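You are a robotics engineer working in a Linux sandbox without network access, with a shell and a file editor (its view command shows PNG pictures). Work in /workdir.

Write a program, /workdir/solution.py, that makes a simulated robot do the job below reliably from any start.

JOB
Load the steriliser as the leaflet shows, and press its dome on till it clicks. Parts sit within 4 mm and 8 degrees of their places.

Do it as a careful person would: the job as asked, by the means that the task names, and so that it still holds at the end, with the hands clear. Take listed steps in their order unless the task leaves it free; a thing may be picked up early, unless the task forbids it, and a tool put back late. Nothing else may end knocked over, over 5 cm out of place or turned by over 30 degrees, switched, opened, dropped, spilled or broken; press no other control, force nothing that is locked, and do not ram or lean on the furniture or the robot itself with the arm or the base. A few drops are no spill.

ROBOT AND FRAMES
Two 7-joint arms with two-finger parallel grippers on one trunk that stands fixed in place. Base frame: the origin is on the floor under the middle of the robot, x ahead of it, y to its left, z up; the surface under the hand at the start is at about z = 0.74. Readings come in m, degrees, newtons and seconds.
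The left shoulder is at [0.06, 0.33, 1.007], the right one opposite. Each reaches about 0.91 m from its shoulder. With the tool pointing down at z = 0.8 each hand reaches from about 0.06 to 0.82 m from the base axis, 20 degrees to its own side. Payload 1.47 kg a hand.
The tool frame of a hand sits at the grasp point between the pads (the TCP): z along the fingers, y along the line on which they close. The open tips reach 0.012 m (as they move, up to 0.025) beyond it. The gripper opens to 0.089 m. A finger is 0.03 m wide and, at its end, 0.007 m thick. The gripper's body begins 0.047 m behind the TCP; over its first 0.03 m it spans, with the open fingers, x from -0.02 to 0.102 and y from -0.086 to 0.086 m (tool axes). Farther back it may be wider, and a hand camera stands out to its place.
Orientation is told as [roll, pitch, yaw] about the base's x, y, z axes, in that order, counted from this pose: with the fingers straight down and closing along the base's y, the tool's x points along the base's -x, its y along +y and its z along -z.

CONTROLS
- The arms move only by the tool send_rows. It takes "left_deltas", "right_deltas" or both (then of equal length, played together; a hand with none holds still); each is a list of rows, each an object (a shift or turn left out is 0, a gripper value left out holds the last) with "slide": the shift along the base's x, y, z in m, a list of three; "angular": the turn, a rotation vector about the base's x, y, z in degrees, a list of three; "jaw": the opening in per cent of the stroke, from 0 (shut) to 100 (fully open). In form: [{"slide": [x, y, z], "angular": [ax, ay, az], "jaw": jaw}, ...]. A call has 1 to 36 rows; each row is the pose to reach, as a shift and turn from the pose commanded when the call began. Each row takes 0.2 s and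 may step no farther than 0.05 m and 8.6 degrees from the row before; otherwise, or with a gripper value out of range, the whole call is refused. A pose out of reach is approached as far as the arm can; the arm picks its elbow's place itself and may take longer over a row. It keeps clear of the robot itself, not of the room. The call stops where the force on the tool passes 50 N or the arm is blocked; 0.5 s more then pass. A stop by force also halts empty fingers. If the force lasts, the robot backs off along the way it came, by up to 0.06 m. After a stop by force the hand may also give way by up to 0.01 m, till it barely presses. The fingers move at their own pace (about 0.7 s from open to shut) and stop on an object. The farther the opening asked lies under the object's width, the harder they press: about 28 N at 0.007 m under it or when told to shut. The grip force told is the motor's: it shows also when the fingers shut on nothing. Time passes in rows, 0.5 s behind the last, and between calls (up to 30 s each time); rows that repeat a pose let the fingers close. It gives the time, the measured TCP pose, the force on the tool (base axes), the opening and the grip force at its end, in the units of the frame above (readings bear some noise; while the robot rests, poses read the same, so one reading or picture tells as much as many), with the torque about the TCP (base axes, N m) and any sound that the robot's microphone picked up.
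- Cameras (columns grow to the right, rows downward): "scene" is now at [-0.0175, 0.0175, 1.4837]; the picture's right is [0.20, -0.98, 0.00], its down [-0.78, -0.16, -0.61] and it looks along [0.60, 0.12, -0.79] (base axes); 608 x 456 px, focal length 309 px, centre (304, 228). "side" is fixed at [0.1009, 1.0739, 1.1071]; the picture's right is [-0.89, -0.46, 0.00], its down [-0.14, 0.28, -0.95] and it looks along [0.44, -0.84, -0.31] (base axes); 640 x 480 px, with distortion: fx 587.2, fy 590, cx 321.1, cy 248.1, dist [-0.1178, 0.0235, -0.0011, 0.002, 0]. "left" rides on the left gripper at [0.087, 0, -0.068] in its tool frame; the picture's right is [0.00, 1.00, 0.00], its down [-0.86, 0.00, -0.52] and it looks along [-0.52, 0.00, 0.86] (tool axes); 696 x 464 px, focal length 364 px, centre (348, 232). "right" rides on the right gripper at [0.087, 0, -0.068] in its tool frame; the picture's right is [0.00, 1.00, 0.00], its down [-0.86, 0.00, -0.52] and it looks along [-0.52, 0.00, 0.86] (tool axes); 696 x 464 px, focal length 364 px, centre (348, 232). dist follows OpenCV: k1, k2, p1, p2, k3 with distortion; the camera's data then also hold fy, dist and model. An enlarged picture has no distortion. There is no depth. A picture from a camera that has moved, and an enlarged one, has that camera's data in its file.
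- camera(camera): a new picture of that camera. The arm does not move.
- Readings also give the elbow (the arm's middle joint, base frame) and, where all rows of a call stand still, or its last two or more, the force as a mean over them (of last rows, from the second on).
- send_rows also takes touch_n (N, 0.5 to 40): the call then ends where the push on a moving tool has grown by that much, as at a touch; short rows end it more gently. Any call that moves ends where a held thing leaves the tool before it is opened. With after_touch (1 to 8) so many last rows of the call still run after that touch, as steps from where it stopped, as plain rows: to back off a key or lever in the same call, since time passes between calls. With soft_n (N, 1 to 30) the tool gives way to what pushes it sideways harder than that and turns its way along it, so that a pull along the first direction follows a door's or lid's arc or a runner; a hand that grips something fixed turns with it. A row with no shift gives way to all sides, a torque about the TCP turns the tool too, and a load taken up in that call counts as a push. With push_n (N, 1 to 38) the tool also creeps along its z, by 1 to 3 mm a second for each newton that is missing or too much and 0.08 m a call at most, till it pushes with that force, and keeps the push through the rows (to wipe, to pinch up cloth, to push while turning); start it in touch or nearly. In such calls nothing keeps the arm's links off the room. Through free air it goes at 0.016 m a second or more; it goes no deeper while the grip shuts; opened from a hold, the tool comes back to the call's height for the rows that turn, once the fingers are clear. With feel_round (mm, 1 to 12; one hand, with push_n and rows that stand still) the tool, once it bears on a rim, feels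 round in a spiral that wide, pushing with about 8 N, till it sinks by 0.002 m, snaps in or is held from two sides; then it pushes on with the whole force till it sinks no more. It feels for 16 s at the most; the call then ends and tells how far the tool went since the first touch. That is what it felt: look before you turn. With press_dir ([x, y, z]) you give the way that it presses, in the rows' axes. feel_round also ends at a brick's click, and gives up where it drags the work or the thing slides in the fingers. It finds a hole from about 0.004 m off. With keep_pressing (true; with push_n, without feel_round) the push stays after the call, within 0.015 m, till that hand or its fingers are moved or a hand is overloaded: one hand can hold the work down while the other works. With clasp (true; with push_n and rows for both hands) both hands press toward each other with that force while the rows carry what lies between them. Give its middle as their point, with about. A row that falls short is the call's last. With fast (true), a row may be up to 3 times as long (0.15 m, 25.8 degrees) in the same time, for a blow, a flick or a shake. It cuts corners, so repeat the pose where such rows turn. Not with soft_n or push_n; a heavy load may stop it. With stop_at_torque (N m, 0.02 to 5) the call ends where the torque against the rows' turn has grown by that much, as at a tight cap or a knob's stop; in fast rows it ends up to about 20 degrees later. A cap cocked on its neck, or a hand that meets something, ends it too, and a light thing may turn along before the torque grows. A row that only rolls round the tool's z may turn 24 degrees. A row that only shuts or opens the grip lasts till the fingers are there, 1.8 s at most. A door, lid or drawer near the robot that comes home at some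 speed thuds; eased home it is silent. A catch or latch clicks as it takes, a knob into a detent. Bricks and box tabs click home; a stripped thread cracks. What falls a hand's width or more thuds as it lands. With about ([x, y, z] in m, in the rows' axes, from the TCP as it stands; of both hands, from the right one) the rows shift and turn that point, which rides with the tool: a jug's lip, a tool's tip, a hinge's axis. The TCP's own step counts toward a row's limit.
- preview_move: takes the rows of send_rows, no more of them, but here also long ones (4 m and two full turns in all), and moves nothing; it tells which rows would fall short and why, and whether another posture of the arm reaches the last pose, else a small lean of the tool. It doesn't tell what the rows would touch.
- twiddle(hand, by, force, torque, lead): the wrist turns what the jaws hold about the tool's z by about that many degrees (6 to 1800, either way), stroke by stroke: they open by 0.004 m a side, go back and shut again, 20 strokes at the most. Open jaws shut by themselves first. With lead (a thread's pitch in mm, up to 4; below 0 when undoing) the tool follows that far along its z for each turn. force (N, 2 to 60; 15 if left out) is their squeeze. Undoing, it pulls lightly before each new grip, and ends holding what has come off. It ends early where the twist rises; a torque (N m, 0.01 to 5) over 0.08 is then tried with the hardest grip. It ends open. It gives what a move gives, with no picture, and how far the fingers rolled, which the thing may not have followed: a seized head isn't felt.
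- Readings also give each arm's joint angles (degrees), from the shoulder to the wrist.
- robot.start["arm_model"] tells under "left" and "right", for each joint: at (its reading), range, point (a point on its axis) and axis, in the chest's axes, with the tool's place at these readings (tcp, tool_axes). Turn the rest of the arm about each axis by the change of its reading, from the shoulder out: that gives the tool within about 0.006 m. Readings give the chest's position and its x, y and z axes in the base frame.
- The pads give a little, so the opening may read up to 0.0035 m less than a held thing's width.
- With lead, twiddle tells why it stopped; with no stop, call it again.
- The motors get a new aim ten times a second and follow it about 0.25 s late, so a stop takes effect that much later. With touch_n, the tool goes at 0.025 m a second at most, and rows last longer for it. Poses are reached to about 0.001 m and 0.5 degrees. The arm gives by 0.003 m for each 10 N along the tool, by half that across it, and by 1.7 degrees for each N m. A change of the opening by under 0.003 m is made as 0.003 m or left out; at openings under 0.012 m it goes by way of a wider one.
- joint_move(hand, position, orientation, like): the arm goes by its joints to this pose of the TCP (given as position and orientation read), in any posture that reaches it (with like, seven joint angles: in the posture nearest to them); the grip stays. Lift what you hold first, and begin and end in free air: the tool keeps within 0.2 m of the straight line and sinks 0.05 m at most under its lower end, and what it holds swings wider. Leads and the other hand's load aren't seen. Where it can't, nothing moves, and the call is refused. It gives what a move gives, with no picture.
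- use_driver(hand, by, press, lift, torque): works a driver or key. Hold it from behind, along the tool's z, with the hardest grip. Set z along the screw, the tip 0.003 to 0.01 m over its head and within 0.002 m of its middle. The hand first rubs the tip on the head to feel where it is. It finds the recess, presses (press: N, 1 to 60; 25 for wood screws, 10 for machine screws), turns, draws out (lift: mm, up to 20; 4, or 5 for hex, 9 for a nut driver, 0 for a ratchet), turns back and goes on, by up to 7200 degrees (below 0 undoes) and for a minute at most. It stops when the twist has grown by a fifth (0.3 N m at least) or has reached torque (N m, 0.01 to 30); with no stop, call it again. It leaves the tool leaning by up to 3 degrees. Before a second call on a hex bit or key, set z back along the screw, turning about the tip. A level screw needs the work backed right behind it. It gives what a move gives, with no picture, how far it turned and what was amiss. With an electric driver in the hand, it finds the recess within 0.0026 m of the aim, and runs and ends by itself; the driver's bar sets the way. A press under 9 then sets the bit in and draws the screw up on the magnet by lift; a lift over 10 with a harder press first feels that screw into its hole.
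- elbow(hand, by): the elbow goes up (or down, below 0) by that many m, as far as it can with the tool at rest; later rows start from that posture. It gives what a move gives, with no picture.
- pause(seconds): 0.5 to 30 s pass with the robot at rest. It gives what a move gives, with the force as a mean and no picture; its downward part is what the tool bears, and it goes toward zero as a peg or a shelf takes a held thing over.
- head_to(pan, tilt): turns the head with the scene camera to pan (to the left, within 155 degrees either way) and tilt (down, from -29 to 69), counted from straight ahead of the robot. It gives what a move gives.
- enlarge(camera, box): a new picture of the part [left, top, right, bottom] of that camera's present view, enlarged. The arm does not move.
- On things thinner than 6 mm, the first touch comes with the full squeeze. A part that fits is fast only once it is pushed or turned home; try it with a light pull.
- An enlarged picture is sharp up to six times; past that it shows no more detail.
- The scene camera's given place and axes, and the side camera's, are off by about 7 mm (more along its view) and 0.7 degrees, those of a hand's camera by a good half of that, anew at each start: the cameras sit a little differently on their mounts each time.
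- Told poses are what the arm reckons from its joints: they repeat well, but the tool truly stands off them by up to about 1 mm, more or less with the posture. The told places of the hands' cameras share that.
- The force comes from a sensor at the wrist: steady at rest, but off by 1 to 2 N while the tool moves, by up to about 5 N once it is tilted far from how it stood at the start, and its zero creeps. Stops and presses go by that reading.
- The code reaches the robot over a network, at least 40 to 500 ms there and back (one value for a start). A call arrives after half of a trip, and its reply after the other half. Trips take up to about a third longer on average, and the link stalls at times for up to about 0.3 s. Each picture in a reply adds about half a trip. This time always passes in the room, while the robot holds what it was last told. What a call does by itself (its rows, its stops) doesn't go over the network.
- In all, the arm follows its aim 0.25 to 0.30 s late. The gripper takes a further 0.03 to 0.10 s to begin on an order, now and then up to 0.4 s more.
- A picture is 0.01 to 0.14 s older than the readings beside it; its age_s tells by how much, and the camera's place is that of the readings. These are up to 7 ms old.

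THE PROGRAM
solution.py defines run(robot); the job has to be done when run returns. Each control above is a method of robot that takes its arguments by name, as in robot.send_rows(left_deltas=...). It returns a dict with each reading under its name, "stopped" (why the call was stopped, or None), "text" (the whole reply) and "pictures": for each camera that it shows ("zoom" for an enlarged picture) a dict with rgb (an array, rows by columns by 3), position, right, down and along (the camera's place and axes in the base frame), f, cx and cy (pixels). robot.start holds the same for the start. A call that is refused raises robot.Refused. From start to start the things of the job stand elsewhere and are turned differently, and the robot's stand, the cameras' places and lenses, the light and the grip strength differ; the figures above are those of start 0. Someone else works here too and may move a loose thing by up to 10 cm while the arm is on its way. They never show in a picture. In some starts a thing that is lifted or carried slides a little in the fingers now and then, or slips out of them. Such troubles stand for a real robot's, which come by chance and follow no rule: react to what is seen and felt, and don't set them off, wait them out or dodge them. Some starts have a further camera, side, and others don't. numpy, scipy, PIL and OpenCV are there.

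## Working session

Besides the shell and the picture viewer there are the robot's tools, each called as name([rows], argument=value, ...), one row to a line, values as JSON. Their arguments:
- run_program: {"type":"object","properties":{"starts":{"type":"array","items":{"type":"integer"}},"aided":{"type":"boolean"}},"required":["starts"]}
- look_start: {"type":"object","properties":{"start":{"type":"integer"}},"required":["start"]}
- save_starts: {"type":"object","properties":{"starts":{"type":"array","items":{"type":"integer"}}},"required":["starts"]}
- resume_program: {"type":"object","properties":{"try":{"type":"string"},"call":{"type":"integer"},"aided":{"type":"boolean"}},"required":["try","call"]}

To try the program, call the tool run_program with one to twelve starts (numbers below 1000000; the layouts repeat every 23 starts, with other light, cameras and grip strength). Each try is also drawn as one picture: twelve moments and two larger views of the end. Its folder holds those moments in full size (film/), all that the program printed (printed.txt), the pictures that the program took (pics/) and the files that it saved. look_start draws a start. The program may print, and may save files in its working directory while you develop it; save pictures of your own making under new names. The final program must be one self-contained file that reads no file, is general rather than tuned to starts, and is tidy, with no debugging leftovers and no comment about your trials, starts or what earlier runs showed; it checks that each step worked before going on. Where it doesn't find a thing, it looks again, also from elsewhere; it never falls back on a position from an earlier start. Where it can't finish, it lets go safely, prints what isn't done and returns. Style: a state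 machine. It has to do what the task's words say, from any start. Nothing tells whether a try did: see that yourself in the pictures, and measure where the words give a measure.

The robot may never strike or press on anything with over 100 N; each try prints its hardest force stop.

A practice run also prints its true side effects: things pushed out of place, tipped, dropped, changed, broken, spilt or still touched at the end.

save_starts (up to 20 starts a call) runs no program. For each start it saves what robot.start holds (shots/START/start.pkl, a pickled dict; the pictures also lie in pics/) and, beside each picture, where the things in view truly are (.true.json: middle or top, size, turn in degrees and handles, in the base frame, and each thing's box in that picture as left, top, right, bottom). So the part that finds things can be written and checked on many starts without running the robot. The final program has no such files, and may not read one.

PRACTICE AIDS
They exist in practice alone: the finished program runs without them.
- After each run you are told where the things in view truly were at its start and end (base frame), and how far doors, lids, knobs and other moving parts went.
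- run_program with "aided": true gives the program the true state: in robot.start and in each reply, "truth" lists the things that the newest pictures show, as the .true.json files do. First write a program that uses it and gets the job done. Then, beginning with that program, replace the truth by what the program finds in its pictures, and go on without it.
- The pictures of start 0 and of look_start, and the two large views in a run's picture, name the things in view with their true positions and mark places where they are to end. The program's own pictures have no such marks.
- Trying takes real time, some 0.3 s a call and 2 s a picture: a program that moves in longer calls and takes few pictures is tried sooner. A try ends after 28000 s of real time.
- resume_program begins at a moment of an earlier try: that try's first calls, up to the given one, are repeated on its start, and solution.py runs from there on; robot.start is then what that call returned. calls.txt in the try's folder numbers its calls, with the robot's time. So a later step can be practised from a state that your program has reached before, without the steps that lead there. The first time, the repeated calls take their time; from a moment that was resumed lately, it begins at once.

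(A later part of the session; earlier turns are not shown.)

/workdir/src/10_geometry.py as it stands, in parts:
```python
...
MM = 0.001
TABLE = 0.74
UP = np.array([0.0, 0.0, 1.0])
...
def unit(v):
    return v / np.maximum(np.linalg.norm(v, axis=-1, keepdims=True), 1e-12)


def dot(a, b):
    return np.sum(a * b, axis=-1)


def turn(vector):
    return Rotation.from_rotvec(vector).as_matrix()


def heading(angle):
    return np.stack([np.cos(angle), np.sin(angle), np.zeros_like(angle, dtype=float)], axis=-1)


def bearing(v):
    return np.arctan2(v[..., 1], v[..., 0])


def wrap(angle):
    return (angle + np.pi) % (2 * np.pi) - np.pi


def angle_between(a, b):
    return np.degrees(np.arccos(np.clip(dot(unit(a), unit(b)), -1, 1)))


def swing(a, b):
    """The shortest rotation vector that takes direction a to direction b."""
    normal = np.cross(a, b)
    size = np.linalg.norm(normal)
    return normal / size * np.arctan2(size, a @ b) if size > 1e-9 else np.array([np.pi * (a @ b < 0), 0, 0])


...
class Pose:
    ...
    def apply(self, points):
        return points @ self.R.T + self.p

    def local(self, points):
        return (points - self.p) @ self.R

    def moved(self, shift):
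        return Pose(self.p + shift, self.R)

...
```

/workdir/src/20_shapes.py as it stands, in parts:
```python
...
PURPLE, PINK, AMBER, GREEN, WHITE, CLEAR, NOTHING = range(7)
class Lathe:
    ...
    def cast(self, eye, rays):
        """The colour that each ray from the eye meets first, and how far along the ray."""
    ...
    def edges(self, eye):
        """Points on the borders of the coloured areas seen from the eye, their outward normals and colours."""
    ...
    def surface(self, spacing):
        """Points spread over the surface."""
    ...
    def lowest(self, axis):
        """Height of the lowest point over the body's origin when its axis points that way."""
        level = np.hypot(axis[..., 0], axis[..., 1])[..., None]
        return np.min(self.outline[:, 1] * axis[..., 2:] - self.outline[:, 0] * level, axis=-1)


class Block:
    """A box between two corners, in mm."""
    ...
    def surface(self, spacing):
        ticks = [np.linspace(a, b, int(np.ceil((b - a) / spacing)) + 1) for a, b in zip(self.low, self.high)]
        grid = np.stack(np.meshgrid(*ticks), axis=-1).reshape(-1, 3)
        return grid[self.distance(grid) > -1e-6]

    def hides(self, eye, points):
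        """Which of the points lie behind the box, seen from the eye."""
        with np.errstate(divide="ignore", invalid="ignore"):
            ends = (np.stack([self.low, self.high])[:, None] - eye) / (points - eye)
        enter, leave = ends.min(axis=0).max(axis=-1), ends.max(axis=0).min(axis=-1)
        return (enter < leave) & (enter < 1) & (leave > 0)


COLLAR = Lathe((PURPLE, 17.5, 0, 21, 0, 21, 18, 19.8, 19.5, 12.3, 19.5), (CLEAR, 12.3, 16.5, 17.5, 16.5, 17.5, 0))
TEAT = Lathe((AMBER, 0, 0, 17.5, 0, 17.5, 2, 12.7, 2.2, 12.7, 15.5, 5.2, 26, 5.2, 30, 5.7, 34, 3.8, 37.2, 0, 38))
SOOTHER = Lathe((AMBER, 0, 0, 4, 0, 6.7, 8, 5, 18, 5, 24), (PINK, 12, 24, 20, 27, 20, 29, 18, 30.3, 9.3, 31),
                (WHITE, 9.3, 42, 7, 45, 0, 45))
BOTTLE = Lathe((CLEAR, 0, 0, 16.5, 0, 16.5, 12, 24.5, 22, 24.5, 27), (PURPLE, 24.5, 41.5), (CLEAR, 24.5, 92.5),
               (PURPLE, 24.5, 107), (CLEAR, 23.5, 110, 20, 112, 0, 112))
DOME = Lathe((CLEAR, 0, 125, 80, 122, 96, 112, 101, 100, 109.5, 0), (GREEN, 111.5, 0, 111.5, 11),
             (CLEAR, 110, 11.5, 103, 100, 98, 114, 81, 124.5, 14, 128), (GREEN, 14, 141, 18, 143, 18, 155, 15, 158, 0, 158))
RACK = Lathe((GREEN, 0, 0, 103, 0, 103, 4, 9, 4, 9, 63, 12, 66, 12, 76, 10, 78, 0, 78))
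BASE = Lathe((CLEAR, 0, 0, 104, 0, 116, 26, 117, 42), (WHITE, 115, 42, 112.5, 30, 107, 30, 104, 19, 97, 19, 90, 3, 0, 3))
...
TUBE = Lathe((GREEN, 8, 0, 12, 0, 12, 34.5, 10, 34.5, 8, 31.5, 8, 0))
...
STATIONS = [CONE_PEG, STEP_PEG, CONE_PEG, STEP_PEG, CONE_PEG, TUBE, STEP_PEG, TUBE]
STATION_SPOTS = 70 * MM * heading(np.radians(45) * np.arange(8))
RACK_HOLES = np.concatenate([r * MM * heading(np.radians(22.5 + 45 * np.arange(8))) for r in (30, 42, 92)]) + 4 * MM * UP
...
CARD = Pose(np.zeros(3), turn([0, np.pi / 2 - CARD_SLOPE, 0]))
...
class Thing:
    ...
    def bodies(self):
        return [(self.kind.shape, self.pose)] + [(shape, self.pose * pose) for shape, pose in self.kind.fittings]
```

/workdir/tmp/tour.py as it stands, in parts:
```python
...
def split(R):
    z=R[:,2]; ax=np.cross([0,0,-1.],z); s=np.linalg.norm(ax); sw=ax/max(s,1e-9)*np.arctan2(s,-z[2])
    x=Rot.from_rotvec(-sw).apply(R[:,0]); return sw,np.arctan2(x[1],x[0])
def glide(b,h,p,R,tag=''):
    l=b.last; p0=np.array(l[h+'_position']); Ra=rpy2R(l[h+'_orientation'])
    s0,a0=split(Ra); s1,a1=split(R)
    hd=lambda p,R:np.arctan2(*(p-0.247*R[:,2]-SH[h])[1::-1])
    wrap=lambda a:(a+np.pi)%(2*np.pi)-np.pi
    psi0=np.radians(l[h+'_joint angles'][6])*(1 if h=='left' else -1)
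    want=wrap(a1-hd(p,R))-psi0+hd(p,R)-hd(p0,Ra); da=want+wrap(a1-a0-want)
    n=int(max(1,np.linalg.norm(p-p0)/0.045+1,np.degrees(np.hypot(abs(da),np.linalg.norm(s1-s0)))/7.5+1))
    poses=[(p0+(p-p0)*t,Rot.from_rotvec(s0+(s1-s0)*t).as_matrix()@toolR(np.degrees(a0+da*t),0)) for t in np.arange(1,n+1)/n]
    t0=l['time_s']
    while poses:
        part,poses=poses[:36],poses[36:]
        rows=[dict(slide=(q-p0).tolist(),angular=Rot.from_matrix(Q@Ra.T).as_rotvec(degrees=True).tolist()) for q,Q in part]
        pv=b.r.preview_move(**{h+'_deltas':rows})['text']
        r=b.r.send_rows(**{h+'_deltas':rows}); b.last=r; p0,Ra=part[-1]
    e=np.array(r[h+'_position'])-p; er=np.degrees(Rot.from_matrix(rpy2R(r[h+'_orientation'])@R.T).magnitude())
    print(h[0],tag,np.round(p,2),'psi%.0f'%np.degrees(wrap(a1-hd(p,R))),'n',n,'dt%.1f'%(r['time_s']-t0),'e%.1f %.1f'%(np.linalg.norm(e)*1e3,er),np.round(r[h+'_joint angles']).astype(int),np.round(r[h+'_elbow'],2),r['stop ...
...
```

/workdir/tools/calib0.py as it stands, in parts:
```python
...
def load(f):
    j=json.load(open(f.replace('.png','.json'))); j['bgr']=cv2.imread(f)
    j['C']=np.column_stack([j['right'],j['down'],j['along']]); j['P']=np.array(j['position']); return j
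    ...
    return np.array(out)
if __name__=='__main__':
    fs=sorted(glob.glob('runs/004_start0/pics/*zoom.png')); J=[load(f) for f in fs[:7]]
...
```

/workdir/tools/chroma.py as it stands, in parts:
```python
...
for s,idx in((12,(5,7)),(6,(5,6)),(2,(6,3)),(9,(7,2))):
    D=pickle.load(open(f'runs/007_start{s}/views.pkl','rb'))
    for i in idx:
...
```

View /workdir/tmp/m.png

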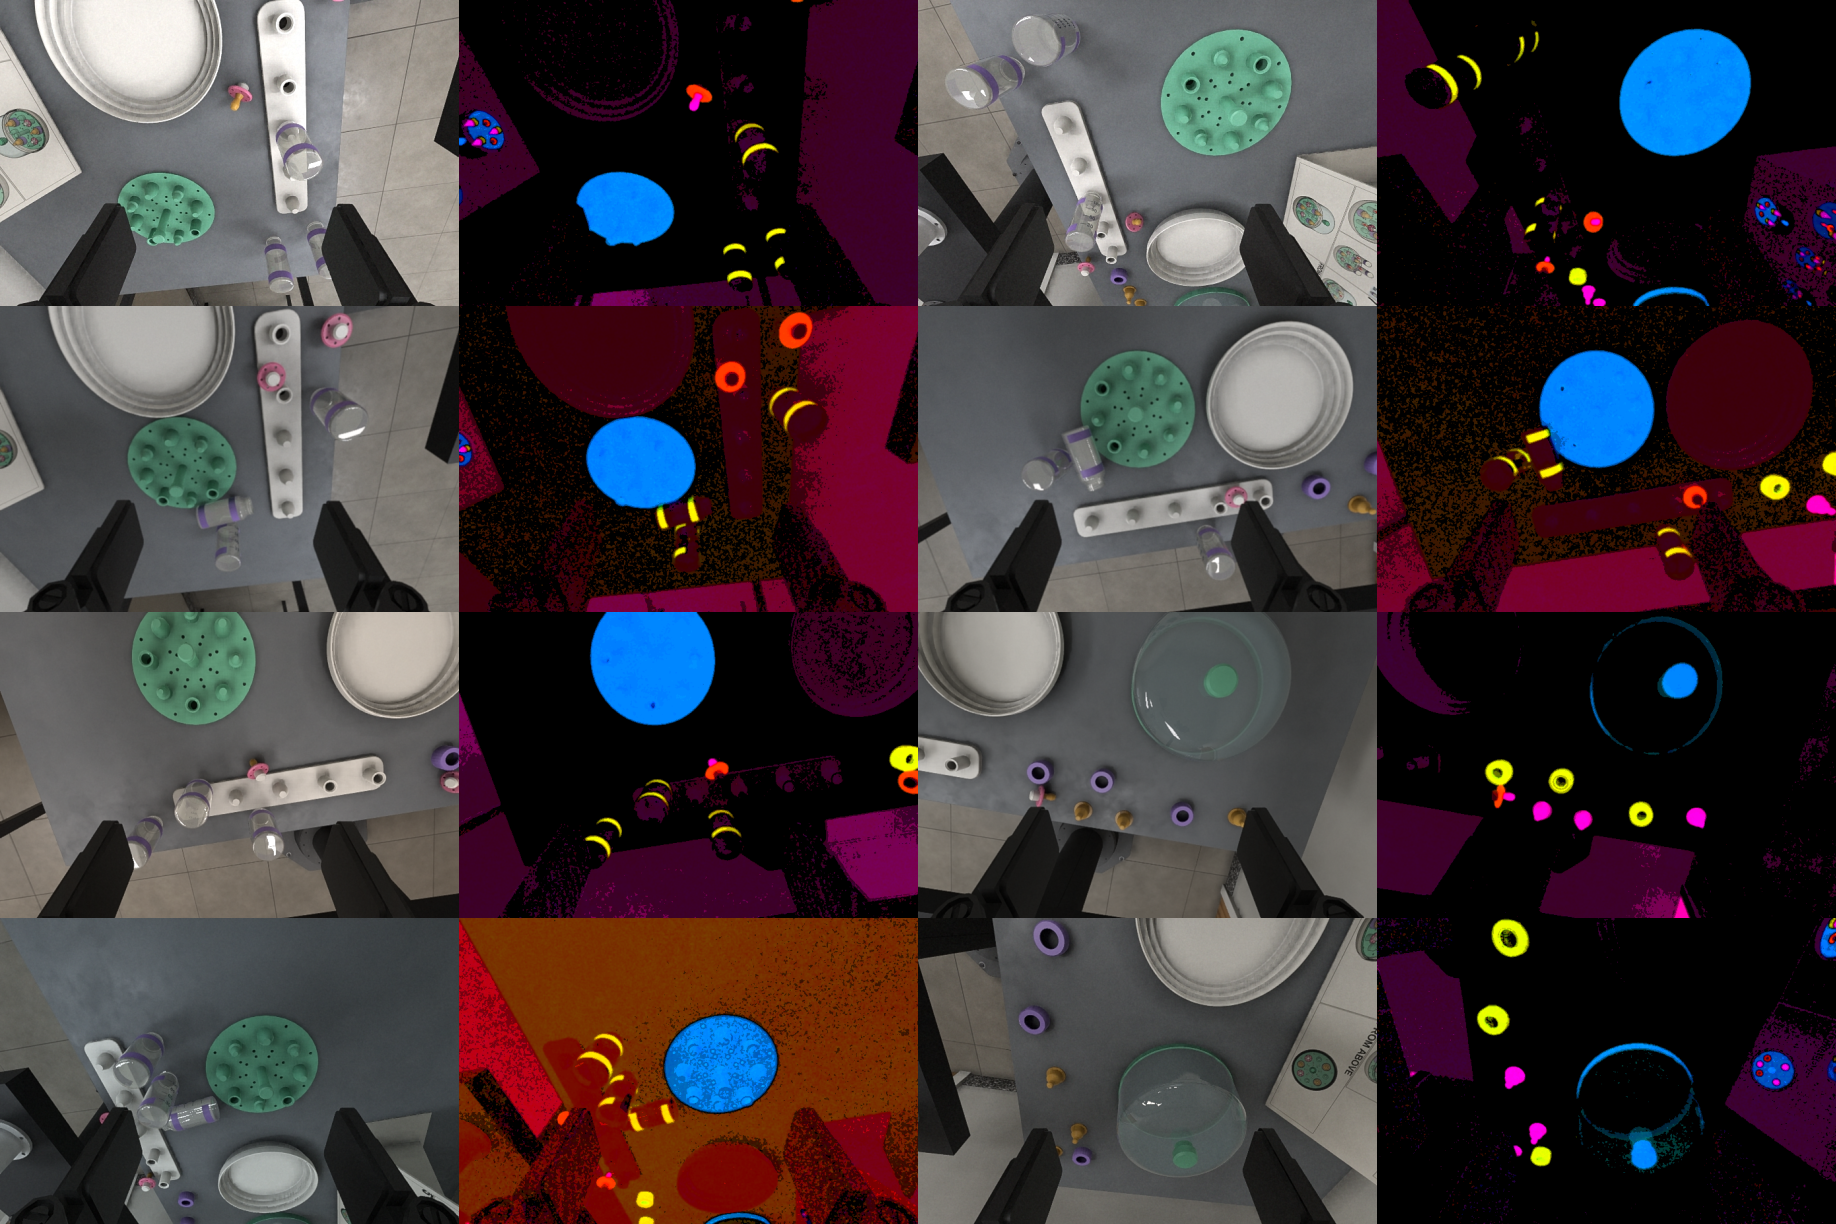

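```bash
cd /workdir
cat > src/25_gripper.py <<'EOF'
# ---------------------------------------------------------------- shape of the gripper

STROKE = 88.7 * MM
PAD_LENGTH, PAD_HALF = 40 * MM, 15.5 * MM
CAMERA_SPOT = np.array([0.087, 0.0, -0.068])
CAMERA_VIEW = np.array([-0.5176, 0.0, 0.8556])


def fingertip(width):
    """How far the tips stand beyond the tool's origin at this opening: each finger swings on a 55 mm link."""
    return np.sqrt((55 * MM) ** 2 - (width / 2 - 8.9 * MM) ** 2) - 30.04 * MM


def finger_blocks(width):
    """Pad, finger back, knuckle and outer link of both fingers, in tool axes."""
    y, z = width / 2 / MM, fingertip(width) / MM
    blocks = []
    for half, near, far, back, front in ((15.5, 0, 7, 40, 0), (8, 7, 13.5, 40, 8.5), (14, 0, 20, 70, 39),
                                         (7, 15, 33, 80, 48), (7, 30, 50 - y / 7, 92, 60)):
        blocks.append(Block((-half, y + near, z - back), (half, y + far, z - front)))
        blocks.append(Block((-half, -y - far, z - back), (half, -y - near, z - front)))
    return blocks


HAND_BLOCKS = [Block((-24, -51, -95), (24, 51, -47)), Block((-36, -48, -165), (36, 48, -95)),
               Block((-62, -18, -128), (-30, 18, -79)), Block((72, -16, -102), (109, 16, -64)),
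               Block((30, -7, -130), (80, 7, -92))]
EOF
cat > src/30_vision.py <<'EOF'
# ---------------------------------------------------------------- pictures

# For each colour, the mix of red, green and blue that is high on it and low on all the others.
CHANNELS = np.array([[0, -1, 1], [1, -1.3, 0.3], [0.5, 0.5, -1], [-0.75, 1, -0.25], [0.33, 0.34, 0.33]], np.float32)
HUES = {PURPLE: (36, 95, 0.16), PINK: (-8, 33, 0.24), AMBER: (-80, -28, 0.30), GREEN: (-178, -120, 0.17)}


class Mount:
    """What is known of one camera: how it truly sits against its told place, and how it shows the table."""

    def __init__(self):
        self.error = np.zeros(6)
        self.grey = None


class View:
    """One picture of a hand's camera, with the tool pose and the opening at which it was taken."""

    def __init__(self, picture, mount, tool, width):
        axes = np.column_stack([picture["right"], picture["down"], picture["along"]])
        self.told = Pose(np.array(picture["position"], float), Rotation.from_matrix(axes).as_matrix())
        self.focal, self.centre = picture["f"], np.array([picture["cx"], picture["cy"]]) - 0.5
        self.mount, self.tool, self.fingers = mount, tool, finger_blocks(width)
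        rgb = np.asarray(picture["rgb"], np.float32)
        self.height, self.width = rgb.shape[:2]
        if mount.grey is None:
            mount.grey = self._table_colour(rgb)
        self.image = rgb / mount.grey
        self.labels = self._labels()
        self.open = self._outside_fingers()

    @property
    def camera(self):
        return self.told * Pose(self.mount.error[:3], turn(self.mount.error[3:]))

    def project(self, points):
        seen = self.camera.local(points)
        return self.centre + self.focal * seen[..., :2] / np.maximum(seen[..., 2:], 1e-3)

    def rays(self, pixels):
        flat = (np.asarray(pixels, float) - self.centre) / self.focal
        return unit(np.concatenate([flat, np.ones_like(flat[..., :1])], axis=-1) @ self.camera.R.T)

    def at_height(self, pixels, height):
        eye, rays = self.camera.p, self.rays(pixels)
        return eye + rays * ((height - eye[2]) / np.minimum(rays[..., 2], -1e-3))[..., None]

    def shows(self, points, border=3):
        """Which of the points are in the picture and not behind a finger."""
        pixels = self.project(points)
        inside = np.all((pixels > border) & (pixels < np.array([self.width, self.height]) - 1 - border), axis=-1)
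        eye, points = self.tool.local(self.camera.p), self.tool.local(points)
        return inside & ~np.any([block.hides(eye, points) for block in self.fingers], axis=0)

    def sample(self, pixels):
        pixels = pixels.astype(np.float32)
        return cv2.remap(self.image, pixels[..., 0], pixels[..., 1], cv2.INTER_LINEAR, borderMode=cv2.BORDER_REPLICATE)

    def index(self, pixels):
        """Rows and columns of the pixels, those outside put on the picture's frame."""
        pixels = np.clip(np.rint(pixels), 0, [self.width - 1, self.height - 1]).astype(int)
        return pixels[..., 1], pixels[..., 0]

    def _table_colour(self, rgb):
        x, y = np.meshgrid(np.arange(0.5, 0.9, 0.005), np.arange(-0.4, 0.65, 0.005))
        points = np.column_stack([x.ravel(), y.ravel(), np.full(x.size, TABLE)])
        colours = cv2.blur(rgb, (5, 5))[self.index(self.project(points[self.shows(points)]))] + 1
        code = np.log(np.column_stack([colours[:, 1] ** 0.3, colours[:, 0] / colours[:, 1], colours[:, 2] / colours[:, 1]]))
        near = np.linalg.norm(code[::20, None] - code, axis=-1) < 0.05
        dark = colours[::20, 1] < np.percentile(colours[:, 1], 70)
        return np.median(colours[near[np.argmax(near.sum(axis=1) * dark)]], axis=0)

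    def _labels(self):
        image = cv2.GaussianBlur(self.image, (0, 0), 0.7)
        light = image.mean(axis=2)
        red, blue = image[..., 0] - image[..., 1], image[..., 2] - image[..., 1]
        hue, strength = np.degrees(np.arctan2(blue, red)), np.hypot(red, blue) / (light + 0.25)
        labels = np.where((light > 1.45) & (strength < 0.2), WHITE, NOTHING).astype(np.uint8)
        for colour, (low, high, least) in HUES.items():
            labels[(hue > low) & (hue < high) & (strength > least)] = colour
        return labels

    def _outside_fingers(self):
        mask = np.zeros((self.height, self.width), np.uint8)
        for block in self.fingers:
            corners = np.clip(self.project(self.tool.apply(block.surface(1.0))), -5000, 5000)
            cv2.fillConvexPoly(mask, cv2.convexHull(corners.astype(np.int32)), 1)
        mask = cv2.dilate(mask, np.ones((9, 9), np.uint8))
        mask[[0, -1]] = mask[:, [0, -1]] = 1
        return mask == 0

    def blobs(self, mask, least):
        """Middles and areas, in pixels, of the connected parts of a mask."""
        _, _, stats, middles = cv2.connectedComponentsWithStats(mask.astype(np.uint8))
        keep = stats[1:, cv2.CC_STAT_AREA] >= least
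        return middles[1:][keep], stats[1:, cv2.CC_STAT_AREA][keep]

    def holes(self, plate):
        """Pixels at the middles of the round holes that this picture shows in a green plate at that pose."""
        distance = np.linalg.norm(plate.p - self.camera.p)
        size = int(np.clip(9 * MM * self.focal / distance, 5, 61)) | 1
        green = cv2.GaussianBlur(self.image @ CHANNELS[GREEN], (0, 0), 0.7)
        around = cv2.morphologyEx(green, cv2.MORPH_CLOSE, cv2.getStructuringElement(cv2.MORPH_ELLIPSE, (size, size)))
        depth = np.where(around > 0.2, 1 - green / np.maximum(around, 0.2), 0)
        count, parts = cv2.connectedComponents((depth > 0.33).astype(np.uint8))
        rows, columns = np.nonzero(parts)
        part, weight = parts[rows, columns], np.minimum(depth[rows, columns], 0.7) - 0.25
        total = np.maximum(np.bincount(part, weight, count), 1e-9)
        middles = np.column_stack([np.bincount(part, weight * c, count) / total for c in (columns, rows)])[1:]
        rays = self.rays(middles)
        slant = np.abs(rays @ plate.axis)
        reach = abs((plate.p - self.camera.p) @ plate.axis) / np.maximum(slant, 0.05)
        area = np.bincount(part, minlength=count)[1:] * (reach / self.focal) ** 2 * (rays @ self.camera.axis) ** 3
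        radius = np.sqrt(area / np.maximum(slant, 0.05) / np.pi)
        return middles[(radius > 1.9 * MM) & (radius < 4 * MM)]


# ---------------------------------------------------------------- measuring poses

@dataclass
class Marks:
    """Points of a thing, each found to lie a gap off its expected place, across the line of sight."""
    points: np.ndarray
    normals: np.ndarray
    gaps: np.ndarray
    sought: int


def edge_marks(thing, view, reach):
    """Looks along each expected colour border for the true one, up to reach away."""
    eye = view.camera.p
    points, normals, colours = thing.kind.shape.edges(thing.pose.local(eye))
    points, normals = thing.pose.apply(points), normals @ thing.pose.R.T
    keep = view.shows(points + 0.7 * MM * normals) & view.shows(points - 0.7 * MM * normals)
    if thing.kind is not base_kind:
        keep &= colours != WHITE
    points, normals, colours = points[keep], normals[keep], colours[keep]
    if not len(points):
        return Marks(points, normals, np.zeros(0), 0)
    step = max(0.5 * view.camera.local(thing.middle)[2] / view.focal, 0.12 * MM)
    half = int(np.ceil(reach / step)) + 4
    offsets = step * np.arange(-half, half + 1)
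    pixels = view.project(points[:, None] + offsets[:, None] * normals[:, None])
    profile = dot(view.sample(pixels), CHANNELS[colours][:, None])
    inner = (profile[:, :-6] + profile[:, 1:-5] + profile[:, 2:-4]) / 3
    outer = (profile[:, 4:-2] + profile[:, 5:-1] + profile[:, 6:]) / 3
    drop = inner - outer
    right_colour = view.labels[view.index(pixels[:, :-6])] == colours[:, None]
    steep = outer < np.where(colours == WHITE, 0.88, 0.62)[:, None] * inner
    peak = (drop[:, 1:-1] >= drop[:, :-2]) & (drop[:, 1:-1] > drop[:, 2:])
    merit = (drop * right_colour * steep)[:, 1:-1] * peak * np.exp(-0.5 * (offsets[4:-4] / reach) ** 2)
    found = np.nonzero(merit.max(axis=1) > 0.04)[0]
    best = merit[found].argmax(axis=1)
    before, at, after = (drop[found, best + k] for k in range(3))
    gaps = offsets[best + 4] + 0.5 * step * (before - after) / (before - 2 * at + after)
    return Marks(points[found], normals[found], gaps, len(points))


def hole_marks(rack, view, reach, holes):
    """Pairs the rack's holes with those in the picture; each pair gives a mark in two directions."""
    points = rack.pose.apply(RACK_HOLES)
    points = points[view.shows(points)]
    if not len(points) or not len(holes):
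        return Marks(points[:0], points[:0], np.zeros(0), 2 * len(points))
    sight = points - view.camera.p
    misses = view.rays(holes) * np.linalg.norm(sight, axis=1)[:, None, None] - sight[:, None]
    misses = misses[np.arange(len(points)), np.linalg.norm(misses, axis=-1).argmin(axis=1)]
    found = np.linalg.norm(misses, axis=1) < reach
    across = unit(np.cross(sight[found], view.camera.R[:, 1]))
    normals = np.concatenate([across, unit(np.cross(sight[found], across))])
    return Marks(np.tile(points[found], (2, 1)), normals, dot(normals, np.tile(misses[found], (2, 1))), 2 * len(points))


@dataclass
class Guess:
    """A pose and how far it may be off: shifts (mm) and turns (degrees) along and about the given axes."""
    pose: Pose
    shifts: tuple
    turns: tuple
    axes: np.ndarray = field(default_factory=lambda: np.eye(3))

    def terms(self, thing):
        frame = np.kron(np.eye(2), self.axes)
        spread = np.concatenate([np.array(self.shifts) * MM, np.radians(self.turns)])
        information = frame / spread ** 2 @ frame.T
        off = np.concatenate([thing.middle - self.pose.apply(thing.kind.shape.middle),
                              Rotation.from_matrix(thing.pose.R @ self.pose.R.T).as_rotvec()])
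        return information, -information @ off


MOUNT_SPREAD = np.array([4 * MM] * 3 + [np.radians(0.6)] * 3)
WIDE, NEAR = (9, 6, 4, 2.5, 1.5, 1.5), (4, 2.5, 1.5, 1.5)


def adjust(guesses, views, reaches=NEAR, mounts=(), by_holes=True):
    """Fits the things (a dict of thing: guess), and the given camera mounts, to the pictures.

    Returns for each thing the share of its expected marks that the pictures bear out.
    """
    things = list(guesses)
    size = 6 * (len(things) + len(mounts))
    holes = {view: view.holes(thing.pose) for thing in things for view in views if thing.kind is rack_kind and by_holes}
    shares = {}
    for reach in np.array(reaches) * MM:
        rows, gaps, weights, scales = [np.zeros((0, size))], [np.zeros(0)], [np.zeros(0)], [np.zeros(0)]
        information, pull = np.zeros((size, size)), np.zeros(size)
        for i, thing in enumerate(things):
            slot = slice(6 * i, 6 * i + 6)
            information[slot, slot], pull[slot] = guesses[thing].terms(thing)
            borne_out = sought = 0
            for view in views:
                camera = view.camera
                distance = np.linalg.norm(thing.middle - camera.p)
                if distance > 0.75 or camera.local(thing.middle)[2] < 0.03:
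                    continue
                noise = 0.15 * MM + 0.25 * distance / view.focal
                if thing.kind is rack_kind and by_holes:
                    marks, worth = hole_marks(thing, view, max(reach, 2.5 * MM), holes[view]), 30
                else:
                    marks, worth = edge_marks(thing, view, reach), 12
                borne_out += np.sum(np.abs(marks.gaps) < 0.4 * MM + 1.5 * noise)
                sought += marks.sought
                row = np.zeros((len(marks.gaps), size))
                row[:, slot] = np.hstack([marks.normals, np.cross(marks.points - thing.middle, marks.normals)])
                if view.mount in mounts:
                    first = 6 * (len(things) + mounts.index(view.mount))
                    lever = np.cross(marks.points - camera.p, marks.normals)
                    row[:, first:first + 6] = -np.hstack([marks.normals @ camera.R, lever @ camera.R])
                rows.append(row)
                gaps.append(marks.gaps)
                weights.append(np.full(len(row), min(1, worth / max(marks.sought, 1)) / noise ** 2))
                scales.append(np.full(len(row), max(1.5 * noise, 0.3 * reach)))
            shares[thing] = borne_out / max(sought, 12)
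        for k, mount in enumerate(mounts, len(things)):
            slot = slice(6 * k, 6 * k + 6)
            information[slot, slot], pull[slot] = np.diag(MOUNT_SPREAD ** -2), -mount.error / MOUNT_SPREAD ** 2
        rows, gaps, weights, scales = map(np.concatenate, (rows, gaps, weights, scales))
        change = np.zeros(size)
        for slack in (3, 1.5, 1, 1):
            trust = weights / (1 + ((gaps - rows @ change) / (slack * scales)) ** 2) ** 2
            change = np.linalg.solve(information + rows.T * trust @ rows, pull + rows.T * trust @ gaps)
        for thing, step in zip(things, change.reshape(-1, 6)):
            thing.pose = thing.pose.turned(step[3:], thing.middle).moved(step[:3])
        for mount, step in zip(mounts, change.reshape(-1, 6)[len(things):]):
            mount.error = mount.error + step
    return shares


def stood_up(thing, height=None):
    """The thing's pose made exactly upright about its middle, with its foot at that height if one is given."""
    pose = thing.pose.turned(swing(thing.pose.axis, UP), thing.middle)
    return pose if height is None else pose.moved((height - pose.p[2]) * UP)


def measure(thing, views, reaches=NEAR):
    """Fits a thing at rest; one that stands nearly upright on the table is taken to stand exactly so."""
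    share = adjust({thing: Guess(thing.pose, (10, 10, 6), (15, 15, 15))}, views, reaches)[thing]
    if angle_between(thing.pose.axis, UP) < (6 if thing.kind is bottle_kind else 10):
        upright = Thing(thing.kind, stood_up(thing))
        on_table = abs(upright.pose.p[2] - TABLE) < 3.5 * MM
        guess = Guess(stood_up(thing, TABLE if on_table else None), (10, 10, 0.4 if on_table else 6), (0.1, 0.1, 15))
        upright_share = adjust({upright: guess}, views)[upright]
        if upright_share > 0.85 * share:
            thing.pose, share = upright.pose, upright_share
    return share


def orient_rack(rack, views):
    """Finds the rack's turn: from its holes up to an eighth of a turn, then from its two dark tubes."""
    plate = rack.pose.moved(4 * MM * UP)
    spots = np.concatenate([view.at_height(view.holes(plate), plate.p[2]) for view in views]) - plate.p
    spots = spots[np.linalg.norm(spots, axis=1) < RACK.radius]
    if len(spots) < 6:
        return 0.0
    yaws = np.radians(np.arange(0, 45, 1.5))
    shifts = MM * np.array([(x, y, 0) for x in range(-8, 9, 2) for y in range(-8, 9, 2)])
    trials = [Pose.flat(*shift, yaw) for yaw in yaws for shift in shifts]
    misses = [np.linalg.norm((trial.apply(RACK_HOLES) - spots[:, None])[..., :2], axis=-1).min(axis=1) for trial in trials]
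    best = trials[np.argmax(np.exp(-(np.array(misses) / (2.5 * MM)) ** 2).sum(axis=1))]
    rack.pose = best.moved(rack.pose.p)
    share = adjust({rack: Guess(rack.pose, (10, 10, 2), (1, 1, 10))}, views)[rack]
    mouths = rack.pose.apply(STATION_SPOTS + 34 * MM * UP)
    darkness = np.zeros(8)
    for view in views:
        seen = view.shows(mouths) & (view.labels[view.index(view.project(mouths))] != AMBER)
        if seen.sum() >= 5:
            light = view.sample(view.project(mouths)[None])[0, :, 1]
            darkness += np.where(seen, 1 - light / np.median(light[seen]), 0)
    tubes = np.array([station is TUBE for station in STATIONS])
    eighths = np.argmax([darkness @ np.roll(tubes, k) for k in range(8)])
    rack.pose = rack.pose.turned(np.radians(45 * eighths) * rack.pose.axis, rack.pose.p)
    return share
EOF
cat > src/35_search.py <<'EOF'
# ---------------------------------------------------------------- finding things

class Stencil:
    """Points where a thing shows its colours (weighted by area) and a fringe where it does not (negative)."""

    def __init__(self, points, colours, weights, revolves):
        self.points, self.colours, self.weights = np.array(points), np.array(colours), np.array(weights)
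        self.revolves = revolves

    @staticmethod
    def of_lathe(shape, colours, fringe):
        """One set of points for every ten degrees between the line of sight and the axis."""
        sets = []
        for polar in np.radians(np.clip(np.arange(0, 181, 10), 2, 178)):
            toward = np.array([np.sin(polar), 0, np.cos(polar)])
            eye = shape.middle + 0.4 * toward
            ticks = np.linspace(-1.1, 1.1, 90) * shape.size
            u, v = (t.ravel()[:, None] for t in np.meshgrid(ticks, ticks))
            rays = -0.4 * toward + u * np.array([0, 1, 0]) + v * np.cross(toward, [0, 1, 0])
            seen, depth = shape.cast(eye, rays)
            hits = np.nonzero(np.isin(seen, colours))[0]
            area = max(len(hits), 1) * (ticks[1] - ticks[0]) ** 2 / MM ** 2
            border, normals, border_colours = shape.edges(eye)
            border = border + fringe * normals
            outside = np.nonzero(np.isin(border_colours, colours) & (shape.cast(eye, border - eye)[0] != border_colours))[0]
            if not len(hits) or not len(outside):
                sets.append((np.zeros((110, 3)), np.zeros(110, int), np.zeros(110)))
                continue
            shuffle = np.random.default_rng(0).permutation
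            hits, outside = np.resize(shuffle(hits), 80), np.resize(shuffle(outside), 30)
            sets.append((np.concatenate([eye + rays[hits] * depth[hits, None], border[outside]]),
                         np.concatenate([seen[hits], border_colours[outside]]),
                         np.concatenate([np.full(80, area / 80), np.full(30, -0.6 * area / 30)])))
        return Stencil(*zip(*sets), revolves=True)

    @staticmethod
    def of_sheet(inside, outside, area):
        weights = [area / len(inside)] * len(inside) + [-area / len(outside)] * len(outside)
        return Stencil([np.concatenate([inside, outside])], [[WHITE] * len(weights)], [weights], revolves=False)

    def placed(self, middles, axes, shape, eye):
        """The points, colours and weights for many poses. For a sheet, the axes are its x axes."""
        if self.revolves:
            toward = unit(eye - middles)
            which = np.rint(angle_between(toward, axes) / 10).astype(int)
            z = axes
            x = unit(toward - dot(toward, z)[:, None] * z + 1e-9)
        else:
            which, x, z = np.zeros(len(axes), int), axes, np.broadcast_to(UP, axes.shape)
        frames = np.stack([x, np.cross(z, x), z], axis=1)
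        return middles[:, None] + (self.points[which] - shape.middle) @ frames, self.colours[which], self.weights[which]


def grid(xs, ys, zs):
    return np.stack(np.meshgrid(xs, ys, zs), axis=-1).reshape(-1, 3)


def directions(tilts, count):
    """Axes at these angles (degrees) from the vertical, spread round it."""
    axes = []
    for tilt in np.radians(tilts):
        around = np.linspace(0, 2 * np.pi, count if np.sin(tilt) > 0.01 else 1, endpoint=False)
        axes.append(np.sin(tilt) * heading(around) + np.cos(tilt) * UP)
    return np.concatenate(axes)


@dataclass
class Habit:
    """How a kind of thing looks and lies."""
    stencil: Stencil
    axes: np.ndarray
    colour: int = WHITE
    anchors: tuple = ()
    doubt: float = 1.0
    least_fill: float = 0.6


def make_habits():
    along, side = np.linspace(-180, 180, 13), np.linspace(15, 135, 5)
    board = Stencil.of_sheet(
        MM * np.concatenate([grid([-29, 0, 29], along, [9]), grid([-15, 0, 15], [-192, 192], [9])]),
        MM * np.concatenate([grid([-38, 38], along, [6]), grid([-15, 0, 15], [-201, 201], [6])]), 25000)
    leaflet = Stencil.of_sheet(
        CARD.apply(MM * np.concatenate([grid([0], along, [6, 14]), grid([0], [-203, -195, 195, 203], side)])),
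        np.concatenate([MM * grid([-10], along, [0]), CARD.apply(MM * grid([0], [-220, 220], side))]), 40000)
    return {
        collar_kind: Habit(Stencil.of_lathe(COLLAR, [PURPLE], 3 * MM), directions([0, 90, 180], 12), PURPLE, (10,)),
        teat_kind: Habit(Stencil.of_lathe(TEAT, [AMBER], 3 * MM), directions([0, 110], 12), AMBER, (10,)),
        soother_kind: Habit(Stencil.of_lathe(SOOTHER, [PINK, AMBER], 3 * MM), directions([0, 40, 60, 129, 180], 12),
                            PINK, (28,)),
        bottle_kind: Habit(Stencil.of_lathe(BOTTLE, [PURPLE], 4 * MM), directions([0, 90], 18), PURPLE, (34, 100),
                           doubt=0.35, least_fill=0.25),
        dome_kind: Habit(Stencil.of_lathe(DOME, [GREEN], 4 * MM), UP[None], GREEN, (150,), doubt=0.4, least_fill=0.35),
        rack_kind: Habit(Stencil.of_lathe(RACK, [GREEN], 6 * MM), UP[None], GREEN, doubt=0.5, least_fill=0.35),
        base_kind: Habit(Stencil.of_lathe(BASE, [WHITE], 8 * MM), UP[None], doubt=0.5, least_fill=0.4),
        board_kind: Habit(board, heading(np.radians(np.arange(-90, 90, 10))), doubt=0.5, least_fill=0.4),
        leaflet_kind: Habit(leaflet, heading(np.radians(np.arange(-40, 41, 8))), doubt=0.5, least_fill=0.4),
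    }


class Search:
    """Looks for things in a set of pictures; pixels that a known thing accounts for count no more."""
    FIELD = np.array([[0.22, -0.72], [1.2, 0.85]])

    def __init__(self, habits, views, known=()):
        self.habits, self.views = habits, views
        self.free = [view.open.copy() for view in views]
        self.random = np.random.default_rng(1)
        for thing in known:
            self.account_for(thing)

    def account_for(self, thing):
        shape = thing.kind.shape
        colours = [WHITE] if isinstance(shape, Block) else [c for c in set(shape.colours) if c <= WHITE]
        outline = np.concatenate([pose.apply(body.surface(0.02)) for body, pose in thing.bodies()])
        for view, free in zip(self.views, self.free):
            ahead = outline[view.camera.local(outline)[:, 2] > 0.02]
            if len(ahead):
                mask = np.zeros(free.shape, np.uint8)
                cv2.fillConvexPoly(mask, cv2.convexHull(np.clip(view.project(ahead), -5000, 5000).astype(np.int32)), 1)
                free[(cv2.dilate(mask, np.ones((7, 7), np.uint8)) > 0) & np.isin(view.labels, colours)] = False

    def rate(self, kind, middles, axes):
        """For many poses: the area (mm²) that speaks for each less that against it, and how well it is filled."""
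        habit = self.habits[kind]
        hit, seen, spilt = np.zeros((3, len(middles)))
        for view, free in zip(self.views, self.free):
            for part in np.array_split(np.arange(len(middles)), len(middles) // 2000 + 1):
                points, colours, weights = habit.stencil.placed(middles[part], axes[part], kind.shape, view.camera.p)
                where = view.index(view.project(points))
                nearness = np.minimum(1, 0.45 / np.linalg.norm(middles[part] - view.camera.p, axis=1)) ** 2
                weights = weights * free[where] * nearness[:, None]
                match = view.labels[where] == colours
                seen[part] += np.maximum(weights, 0).sum(axis=1)
                hit[part] += (np.maximum(weights, 0) * match).sum(axis=1)
                spilt[part] -= (np.minimum(weights, 0) * match).sum(axis=1)
        return hit - spilt - habit.doubt * (seen - hit), (hit - spilt) / np.maximum(seen, 100)

    def seeds(self, kind, supports, zone):
        """Poses worth trying: at each blob of the kind's colour, or for a large thing all over the table."""
        habit, shape = self.habits[kind], kind.shape
        middles, axes = [np.zeros((0, 3))], [np.zeros((0, 3))]
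        for support in supports:
            if habit.anchors:
                heights = support - shape.lowest(habit.axes)
                for view, free in zip(self.views, self.free):
                    pixels = view.blobs((view.labels == habit.colour) & free, 15)[0][:, None]
                    for anchor in np.array(habit.anchors) * MM:
                        spots = view.at_height(pixels, heights + anchor * habit.axes[:, 2])
                        middles.append((spots + (shape.middle[2] - anchor) * habit.axes).reshape(-1, 3))
                        axes.append(np.tile(habit.axes, (len(pixels), 1)))
            else:
                spots = grid(*(np.arange(a, b, 0.025) for a, b in self.FIELD.T), [support + shape.middle[2]])
                middles.append(np.repeat(spots, len(habit.axes), axis=0))
                axes.append(np.tile(habit.axes, (len(spots), 1)))
        middles, axes = np.concatenate(middles), np.concatenate(axes)
        keep = np.all((middles[:, :2] > self.FIELD[0]) & (middles[:, :2] < self.FIELD[1]), axis=1)
        if zone is not None:
            keep &= np.linalg.norm(middles[:, :2] - zone[0][:2], axis=1) < zone[1]
        return middles[keep], axes[keep]

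    def polish(self, kind, middle, axis):
        """Climbs to the best pose near by."""
        habit = self.habits[kind]
        tumbles = habit.stencil.revolves and len(habit.axes) > 1
        shift = np.array([1, 1, 0.5 * tumbles]) * (7 if habit.anchors else 12) * MM
        lean = 0.15 * tumbles * np.ones(3) if habit.stencil.revolves else np.array([0.07, 0.07, 0])
        if kind is bottle_kind:
            lean = np.array([0.12, 0.12, 0.03]) * (abs(axis[2]) < 0.9)
        for scale in 0.72 ** np.arange(8):
            noise = self.random.normal(size=(2, 70, 3)) * scale
            noise[:, 0] = 0
            middles, axes = middle + noise[0] * shift, unit(axis + noise[1] * lean)
            if habit.stencil.revolves:
                floor = TABLE - 2 * MM - kind.shape.lowest(axes) + kind.shape.middle[2] * axes[:, 2]
                middles[:, 2] = np.maximum(middles[:, 2], floor)
            merits, fills = self.rate(kind, middles, axes)
            best = np.argmax(merits)
            middle, axis = middles[best], axes[best]
        return merits[best], fills[best], middle, axis

    def find(self, wanted, supports=(TABLE, TABLE + 12 * MM), zone=None):
        """Up to so many things of each kind (a dict of kind: number), the plainest first."""
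        wanted, found = {kind: n for kind, n in wanted.items() if n > 0}, []
        pools = {kind: self.seeds(kind, supports, zone) for kind in wanted}
        while wanted:
            offers = []
            for kind in wanted:
                merits = self.rate(kind, *pools[kind])[0]
                order = np.argsort(-merits)[:1500]
                pools[kind] = middles, axes = pools[kind][0][order], pools[kind][1][order]
                tried = []
                for middle, axis in zip(middles[:60], axes[:60]):
                    if len(tried) < 5 and all(np.linalg.norm(middle - m) > 0.02 or axis @ a < 0.8 for m, a in tried):
                        tried.append((middle, axis))
                        merit, fill, middle, axis = self.polish(kind, middle, axis)
                        if merit > 120 and fill > self.habits[kind].least_fill:
                            offers.append((merit, kind, middle, axis))
            if not offers:
                break
            _, kind, middle, axis = max(offers, key=lambda offer: offer[0])
            pose = Pose.along(middle, axis) if self.habits[kind].stencil.revolves else Pose.flat(*middle, bearing(axis))
            thing = Thing(kind, pose.moved(-pose.R @ kind.shape.middle))
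            if kind is bottle_kind:
                self.tell_ends(thing)
            self.account_for(thing)
            found.append(thing)
            wanted[kind] -= 1
            wanted = {kind: n for kind, n in wanted.items() if n > 0}
        return found

    def tell_ends(self, bottle):
        """A bottle's bands look alike: its neck is at the end where clear wall stands out beyond them."""
        if abs(bottle.pose.axis[2]) > 0.7:
            return
        centre = bottle.pose.apply(67 * MM * UP)
        turned = bottle.pose.turned(np.pi * unit(np.cross(bottle.pose.axis, UP)), centre)
        merits = []
        for pose in (bottle.pose, turned):
            across = unit(np.cross(pose.axis, UP))
            neck = pose.apply(MM * grid([0], [0], np.arange(2, 14, 2.0)))
            merit = 0.0
            for view in self.views:
                if angle_between(view.camera.p - centre, pose.axis) % 180 > 40 and view.shows(neck).all():
                    side = unit(np.cross(centre - view.camera.p, pose.axis))
                    light = [view.sample(view.project(neck + offset * MM * side)[None])[0].mean()
                             for offset in (-22, -13, -6, 6, 13, 22)]
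                    merit += np.mean(light[1:5]) - min(light[0], light[5])
            merits.append(merit)
        bottle.pose = (bottle.pose, turned)[int(np.argmax(merits))]
EOF
cat > tools/test_survey.py <<'EOF'
import sys,pickle,glob,time
for f in sorted(glob.glob('src/[123]*.py')): exec(open(f).read())
DOWN=np.diag([-1.,1,-1])
def tool_of(l,h): return Pose(np.array(l[h+'_position']),Rotation.from_euler('xyz',l[h+'_orientation'],degrees=True).as_matrix()@DOWN)
def draw(view,things):
    im=np.clip(view.image*85,0,255).astype(np.uint8)[...,::-1].copy(); im[~view.open]//=2
    for t in things:
        if isinstance(t.kind.shape,Block): pts=np.concatenate([p.apply(b.surface(0.02)) for b,p in t.bodies()])
        else:
            pts=t.pose.apply(t.kind.shape.edges(t.pose.local(view.camera.p))[0])
            if t.kind is rack_kind: pts=t.pose.apply(np.r_[RACK_HOLES,STATION_SPOTS[[5,7]]+34*MM*UP])
            if t.kind is bottle_kind: pts=np.r_[pts,t.pose.apply(16.5*MM*heading(np.arange(0,6.3,.3)))]
        pts=pts[view.camera.local(pts)[:,2]>0.02]
        for u,v in view.project(pts):
            if 0<=u<view.width-1 and 0<=v<view.height-1: im[int(round(v)),int(round(u))]=(0,255,255) if t.kind is not rack_kind else (0,0,255)
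    return im
def report(things,truth):
    out=[]
    for t in things:
        c=[x for x in truth if t.kind.name in x['name'].split()[-1]]
        if not c: out.append(f'{t.kind.name} {t.middle.round(3)} y{np.degrees(bearing(t.pose.R[:,0])):.0f}'); continue
        x=min(c,key=lambda x:np.linalg.norm(x['centre']-t.middle)); e=(t.middle-x['centre'])*1000
        if t.kind in(board_kind,leaflet_kind): e[2]=0
        s=f"{t.kind.name} [{e[0]:.1f} {e[1]:.1f} {e[2]:.1f}]"
        if x['tilt'] or angle_between(t.pose.axis,UP)>1: s+=f" T{angle_between(t.pose.axis,UP):.0f}/{x['tilt']}"
        if t.kind in(rack_kind,): s+=f" y{np.degrees(wrap(bearing(t.pose.R[:,0])-np.radians(x['yaw']))):.1f}"
        if t.kind in(board_kind,leaflet_kind): s+=f" y{np.degrees(wrap(bearing(t.pose.R[:,0])-np.radians(x['yaw']+90))):.1f}"
        if hasattr(t,'share'): s+=f" s{t.share:.2f}"
        out.append(s)
    return '; '.join(out)
if __name__=='__main__':
  t0=time.time(); habits=make_habits(); print('habits',time.time()-t0)
  for s in sys.argv[1:]:
    t0=time.time(); D=pickle.load(open(f'runs/007_start{s}/views.pkl','rb')); mounts={h:Mount() for h in('left','right')}
    views=[View(v['pic'],mounts[v['hand']],tool_of(v['last'],v['hand']),v['last'][v['hand']+'_grip_width']) for v in D['views'] if v['tag']!='close']
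    S=Search(habits,views)
    first=S.find({rack_kind:1,base_kind:1},supports=[TABLE])+S.find({dome_kind:1,collar_kind:3,teat_kind:3},supports=[TABLE]); t1=time.time()
    g=lambda:{t:Guess(stood_up(t,TABLE),(15,15,.5),(.1,.1,15)) for t in first if t.pose.axis[2]>0.8}
    adjust(g(),views,(12,)+WIDE,list(mounts.values()),by_holes=False)
    rack=[t for t in first if t.kind is rack_kind][0]; orient_rack(rack,views)
    sh=adjust(g(),views,NEAR,list(mounts.values())); t2=time.time()
    for t in sh: t.share=sh[t]
    S=Search(habits,views,first); rest=S.find({board_kind:1,leaflet_kind:1},supports=[TABLE]); t3=time.time()
    for t in S.find({soother_kind:2,bottle_kind:3}): t.share=measure(t,views,NEAR); rest.append(t)
    print(s,[m.grey.round() for m in mounts.values()],[np.r_[m.error[:3]*1000,np.degrees(m.error[3:])].round(1) for m in mounts.values()],np.round(np.diff([t0,t1,t2,t3,time.time()]),1)); print('  ',report(first+rest,D['truth']))
    ims=[draw(v,first+rest) for v in views]
    cv2.imwrite(f'tmp/s{s}.png',np.vstack([np.hstack([ims[0],ims[5]]),np.hstack(ims[6:8])]))
EOF
python3 tools/test_survey.py 12 6
```

```text
habits 0.6944551467895508
12 [array([106., 108., 111.], dtype=float32), array([107., 106., 106.], dtype=float32)] [array([ 1.1,  0.1,  3.8,  0.1, -0.3, -0.1]), array([-1.3, -1.7, -3.4,  0.2, -0.7,  0.2])] [3.8 1.  2.9 2. ]
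   base [1.0 0.4 -0.9] s0.94; rack [0.2 -0.3 -0.1] y-0.4 s0.40; dome [0.7 0.9 0.3] s0.64; collar [0.9 0.4 -0.3] s0.92; teat [0.8 0.7 0.8] s0.96; teat [0.9 -3.7 -6.0] T113/0; teat [-2.2 -4.9 -8.9] T118/0; board [0.8 0.4 0.0] y0.4; leaflet [0.958 0.162 0.742] y-2; soother [0.6 -0.2 -0.4] T130/129 s0.80; soother [1.0 0.4 -0.1] s0.85; bottle [-0.1 -1.2 -0.1] s0.59; bottle [-32.5 -480.9 -37.7] T97/0 s0.09; bottle [-22.8 -649.7 -35.8] T96/0 s0.08
6 [array([79., 81., 84.], dtype=float32), array([83., 87., 89.], dtype=float32)] [array([ 0.7,  2.2, -9. ,  0.2,  0.2, -0.3]), array([ 1.1, -0.6, -3.4,  0.4, -0.3, -0.4])] [3.9 1.3 2.8 2.3]
   base [0.5 0.6 -0.2] s0.96; rack [1.1 0.7 0.0] y179.0 s0.00; dome [0.9 -0.4 -0.1] s0.63; collar [0.6 0.4 -0.2] s0.94; collar [0.7 -0.3 -0.2] s0.97; teat [0.8 -0.2 0.3] s0.96; teat [0.6 -0.5 0.2] s0.92; collar [0.5 0.0 -0.0] s0.90; teat [-0.3 0.4 1.0] s0.97; board [-1.3 -1.2 0.0] y0.3; leaflet [1.006 0.163 0.742] y-13; soother [0.3 0.8 12.8] T179/0 s0.65; bottle [0.6 0.5 0.6] T92/89 s0.42; soother [0.2 0.6 0.4] s0.89; bottle [0.7 1.0 0.3] s0.41
```

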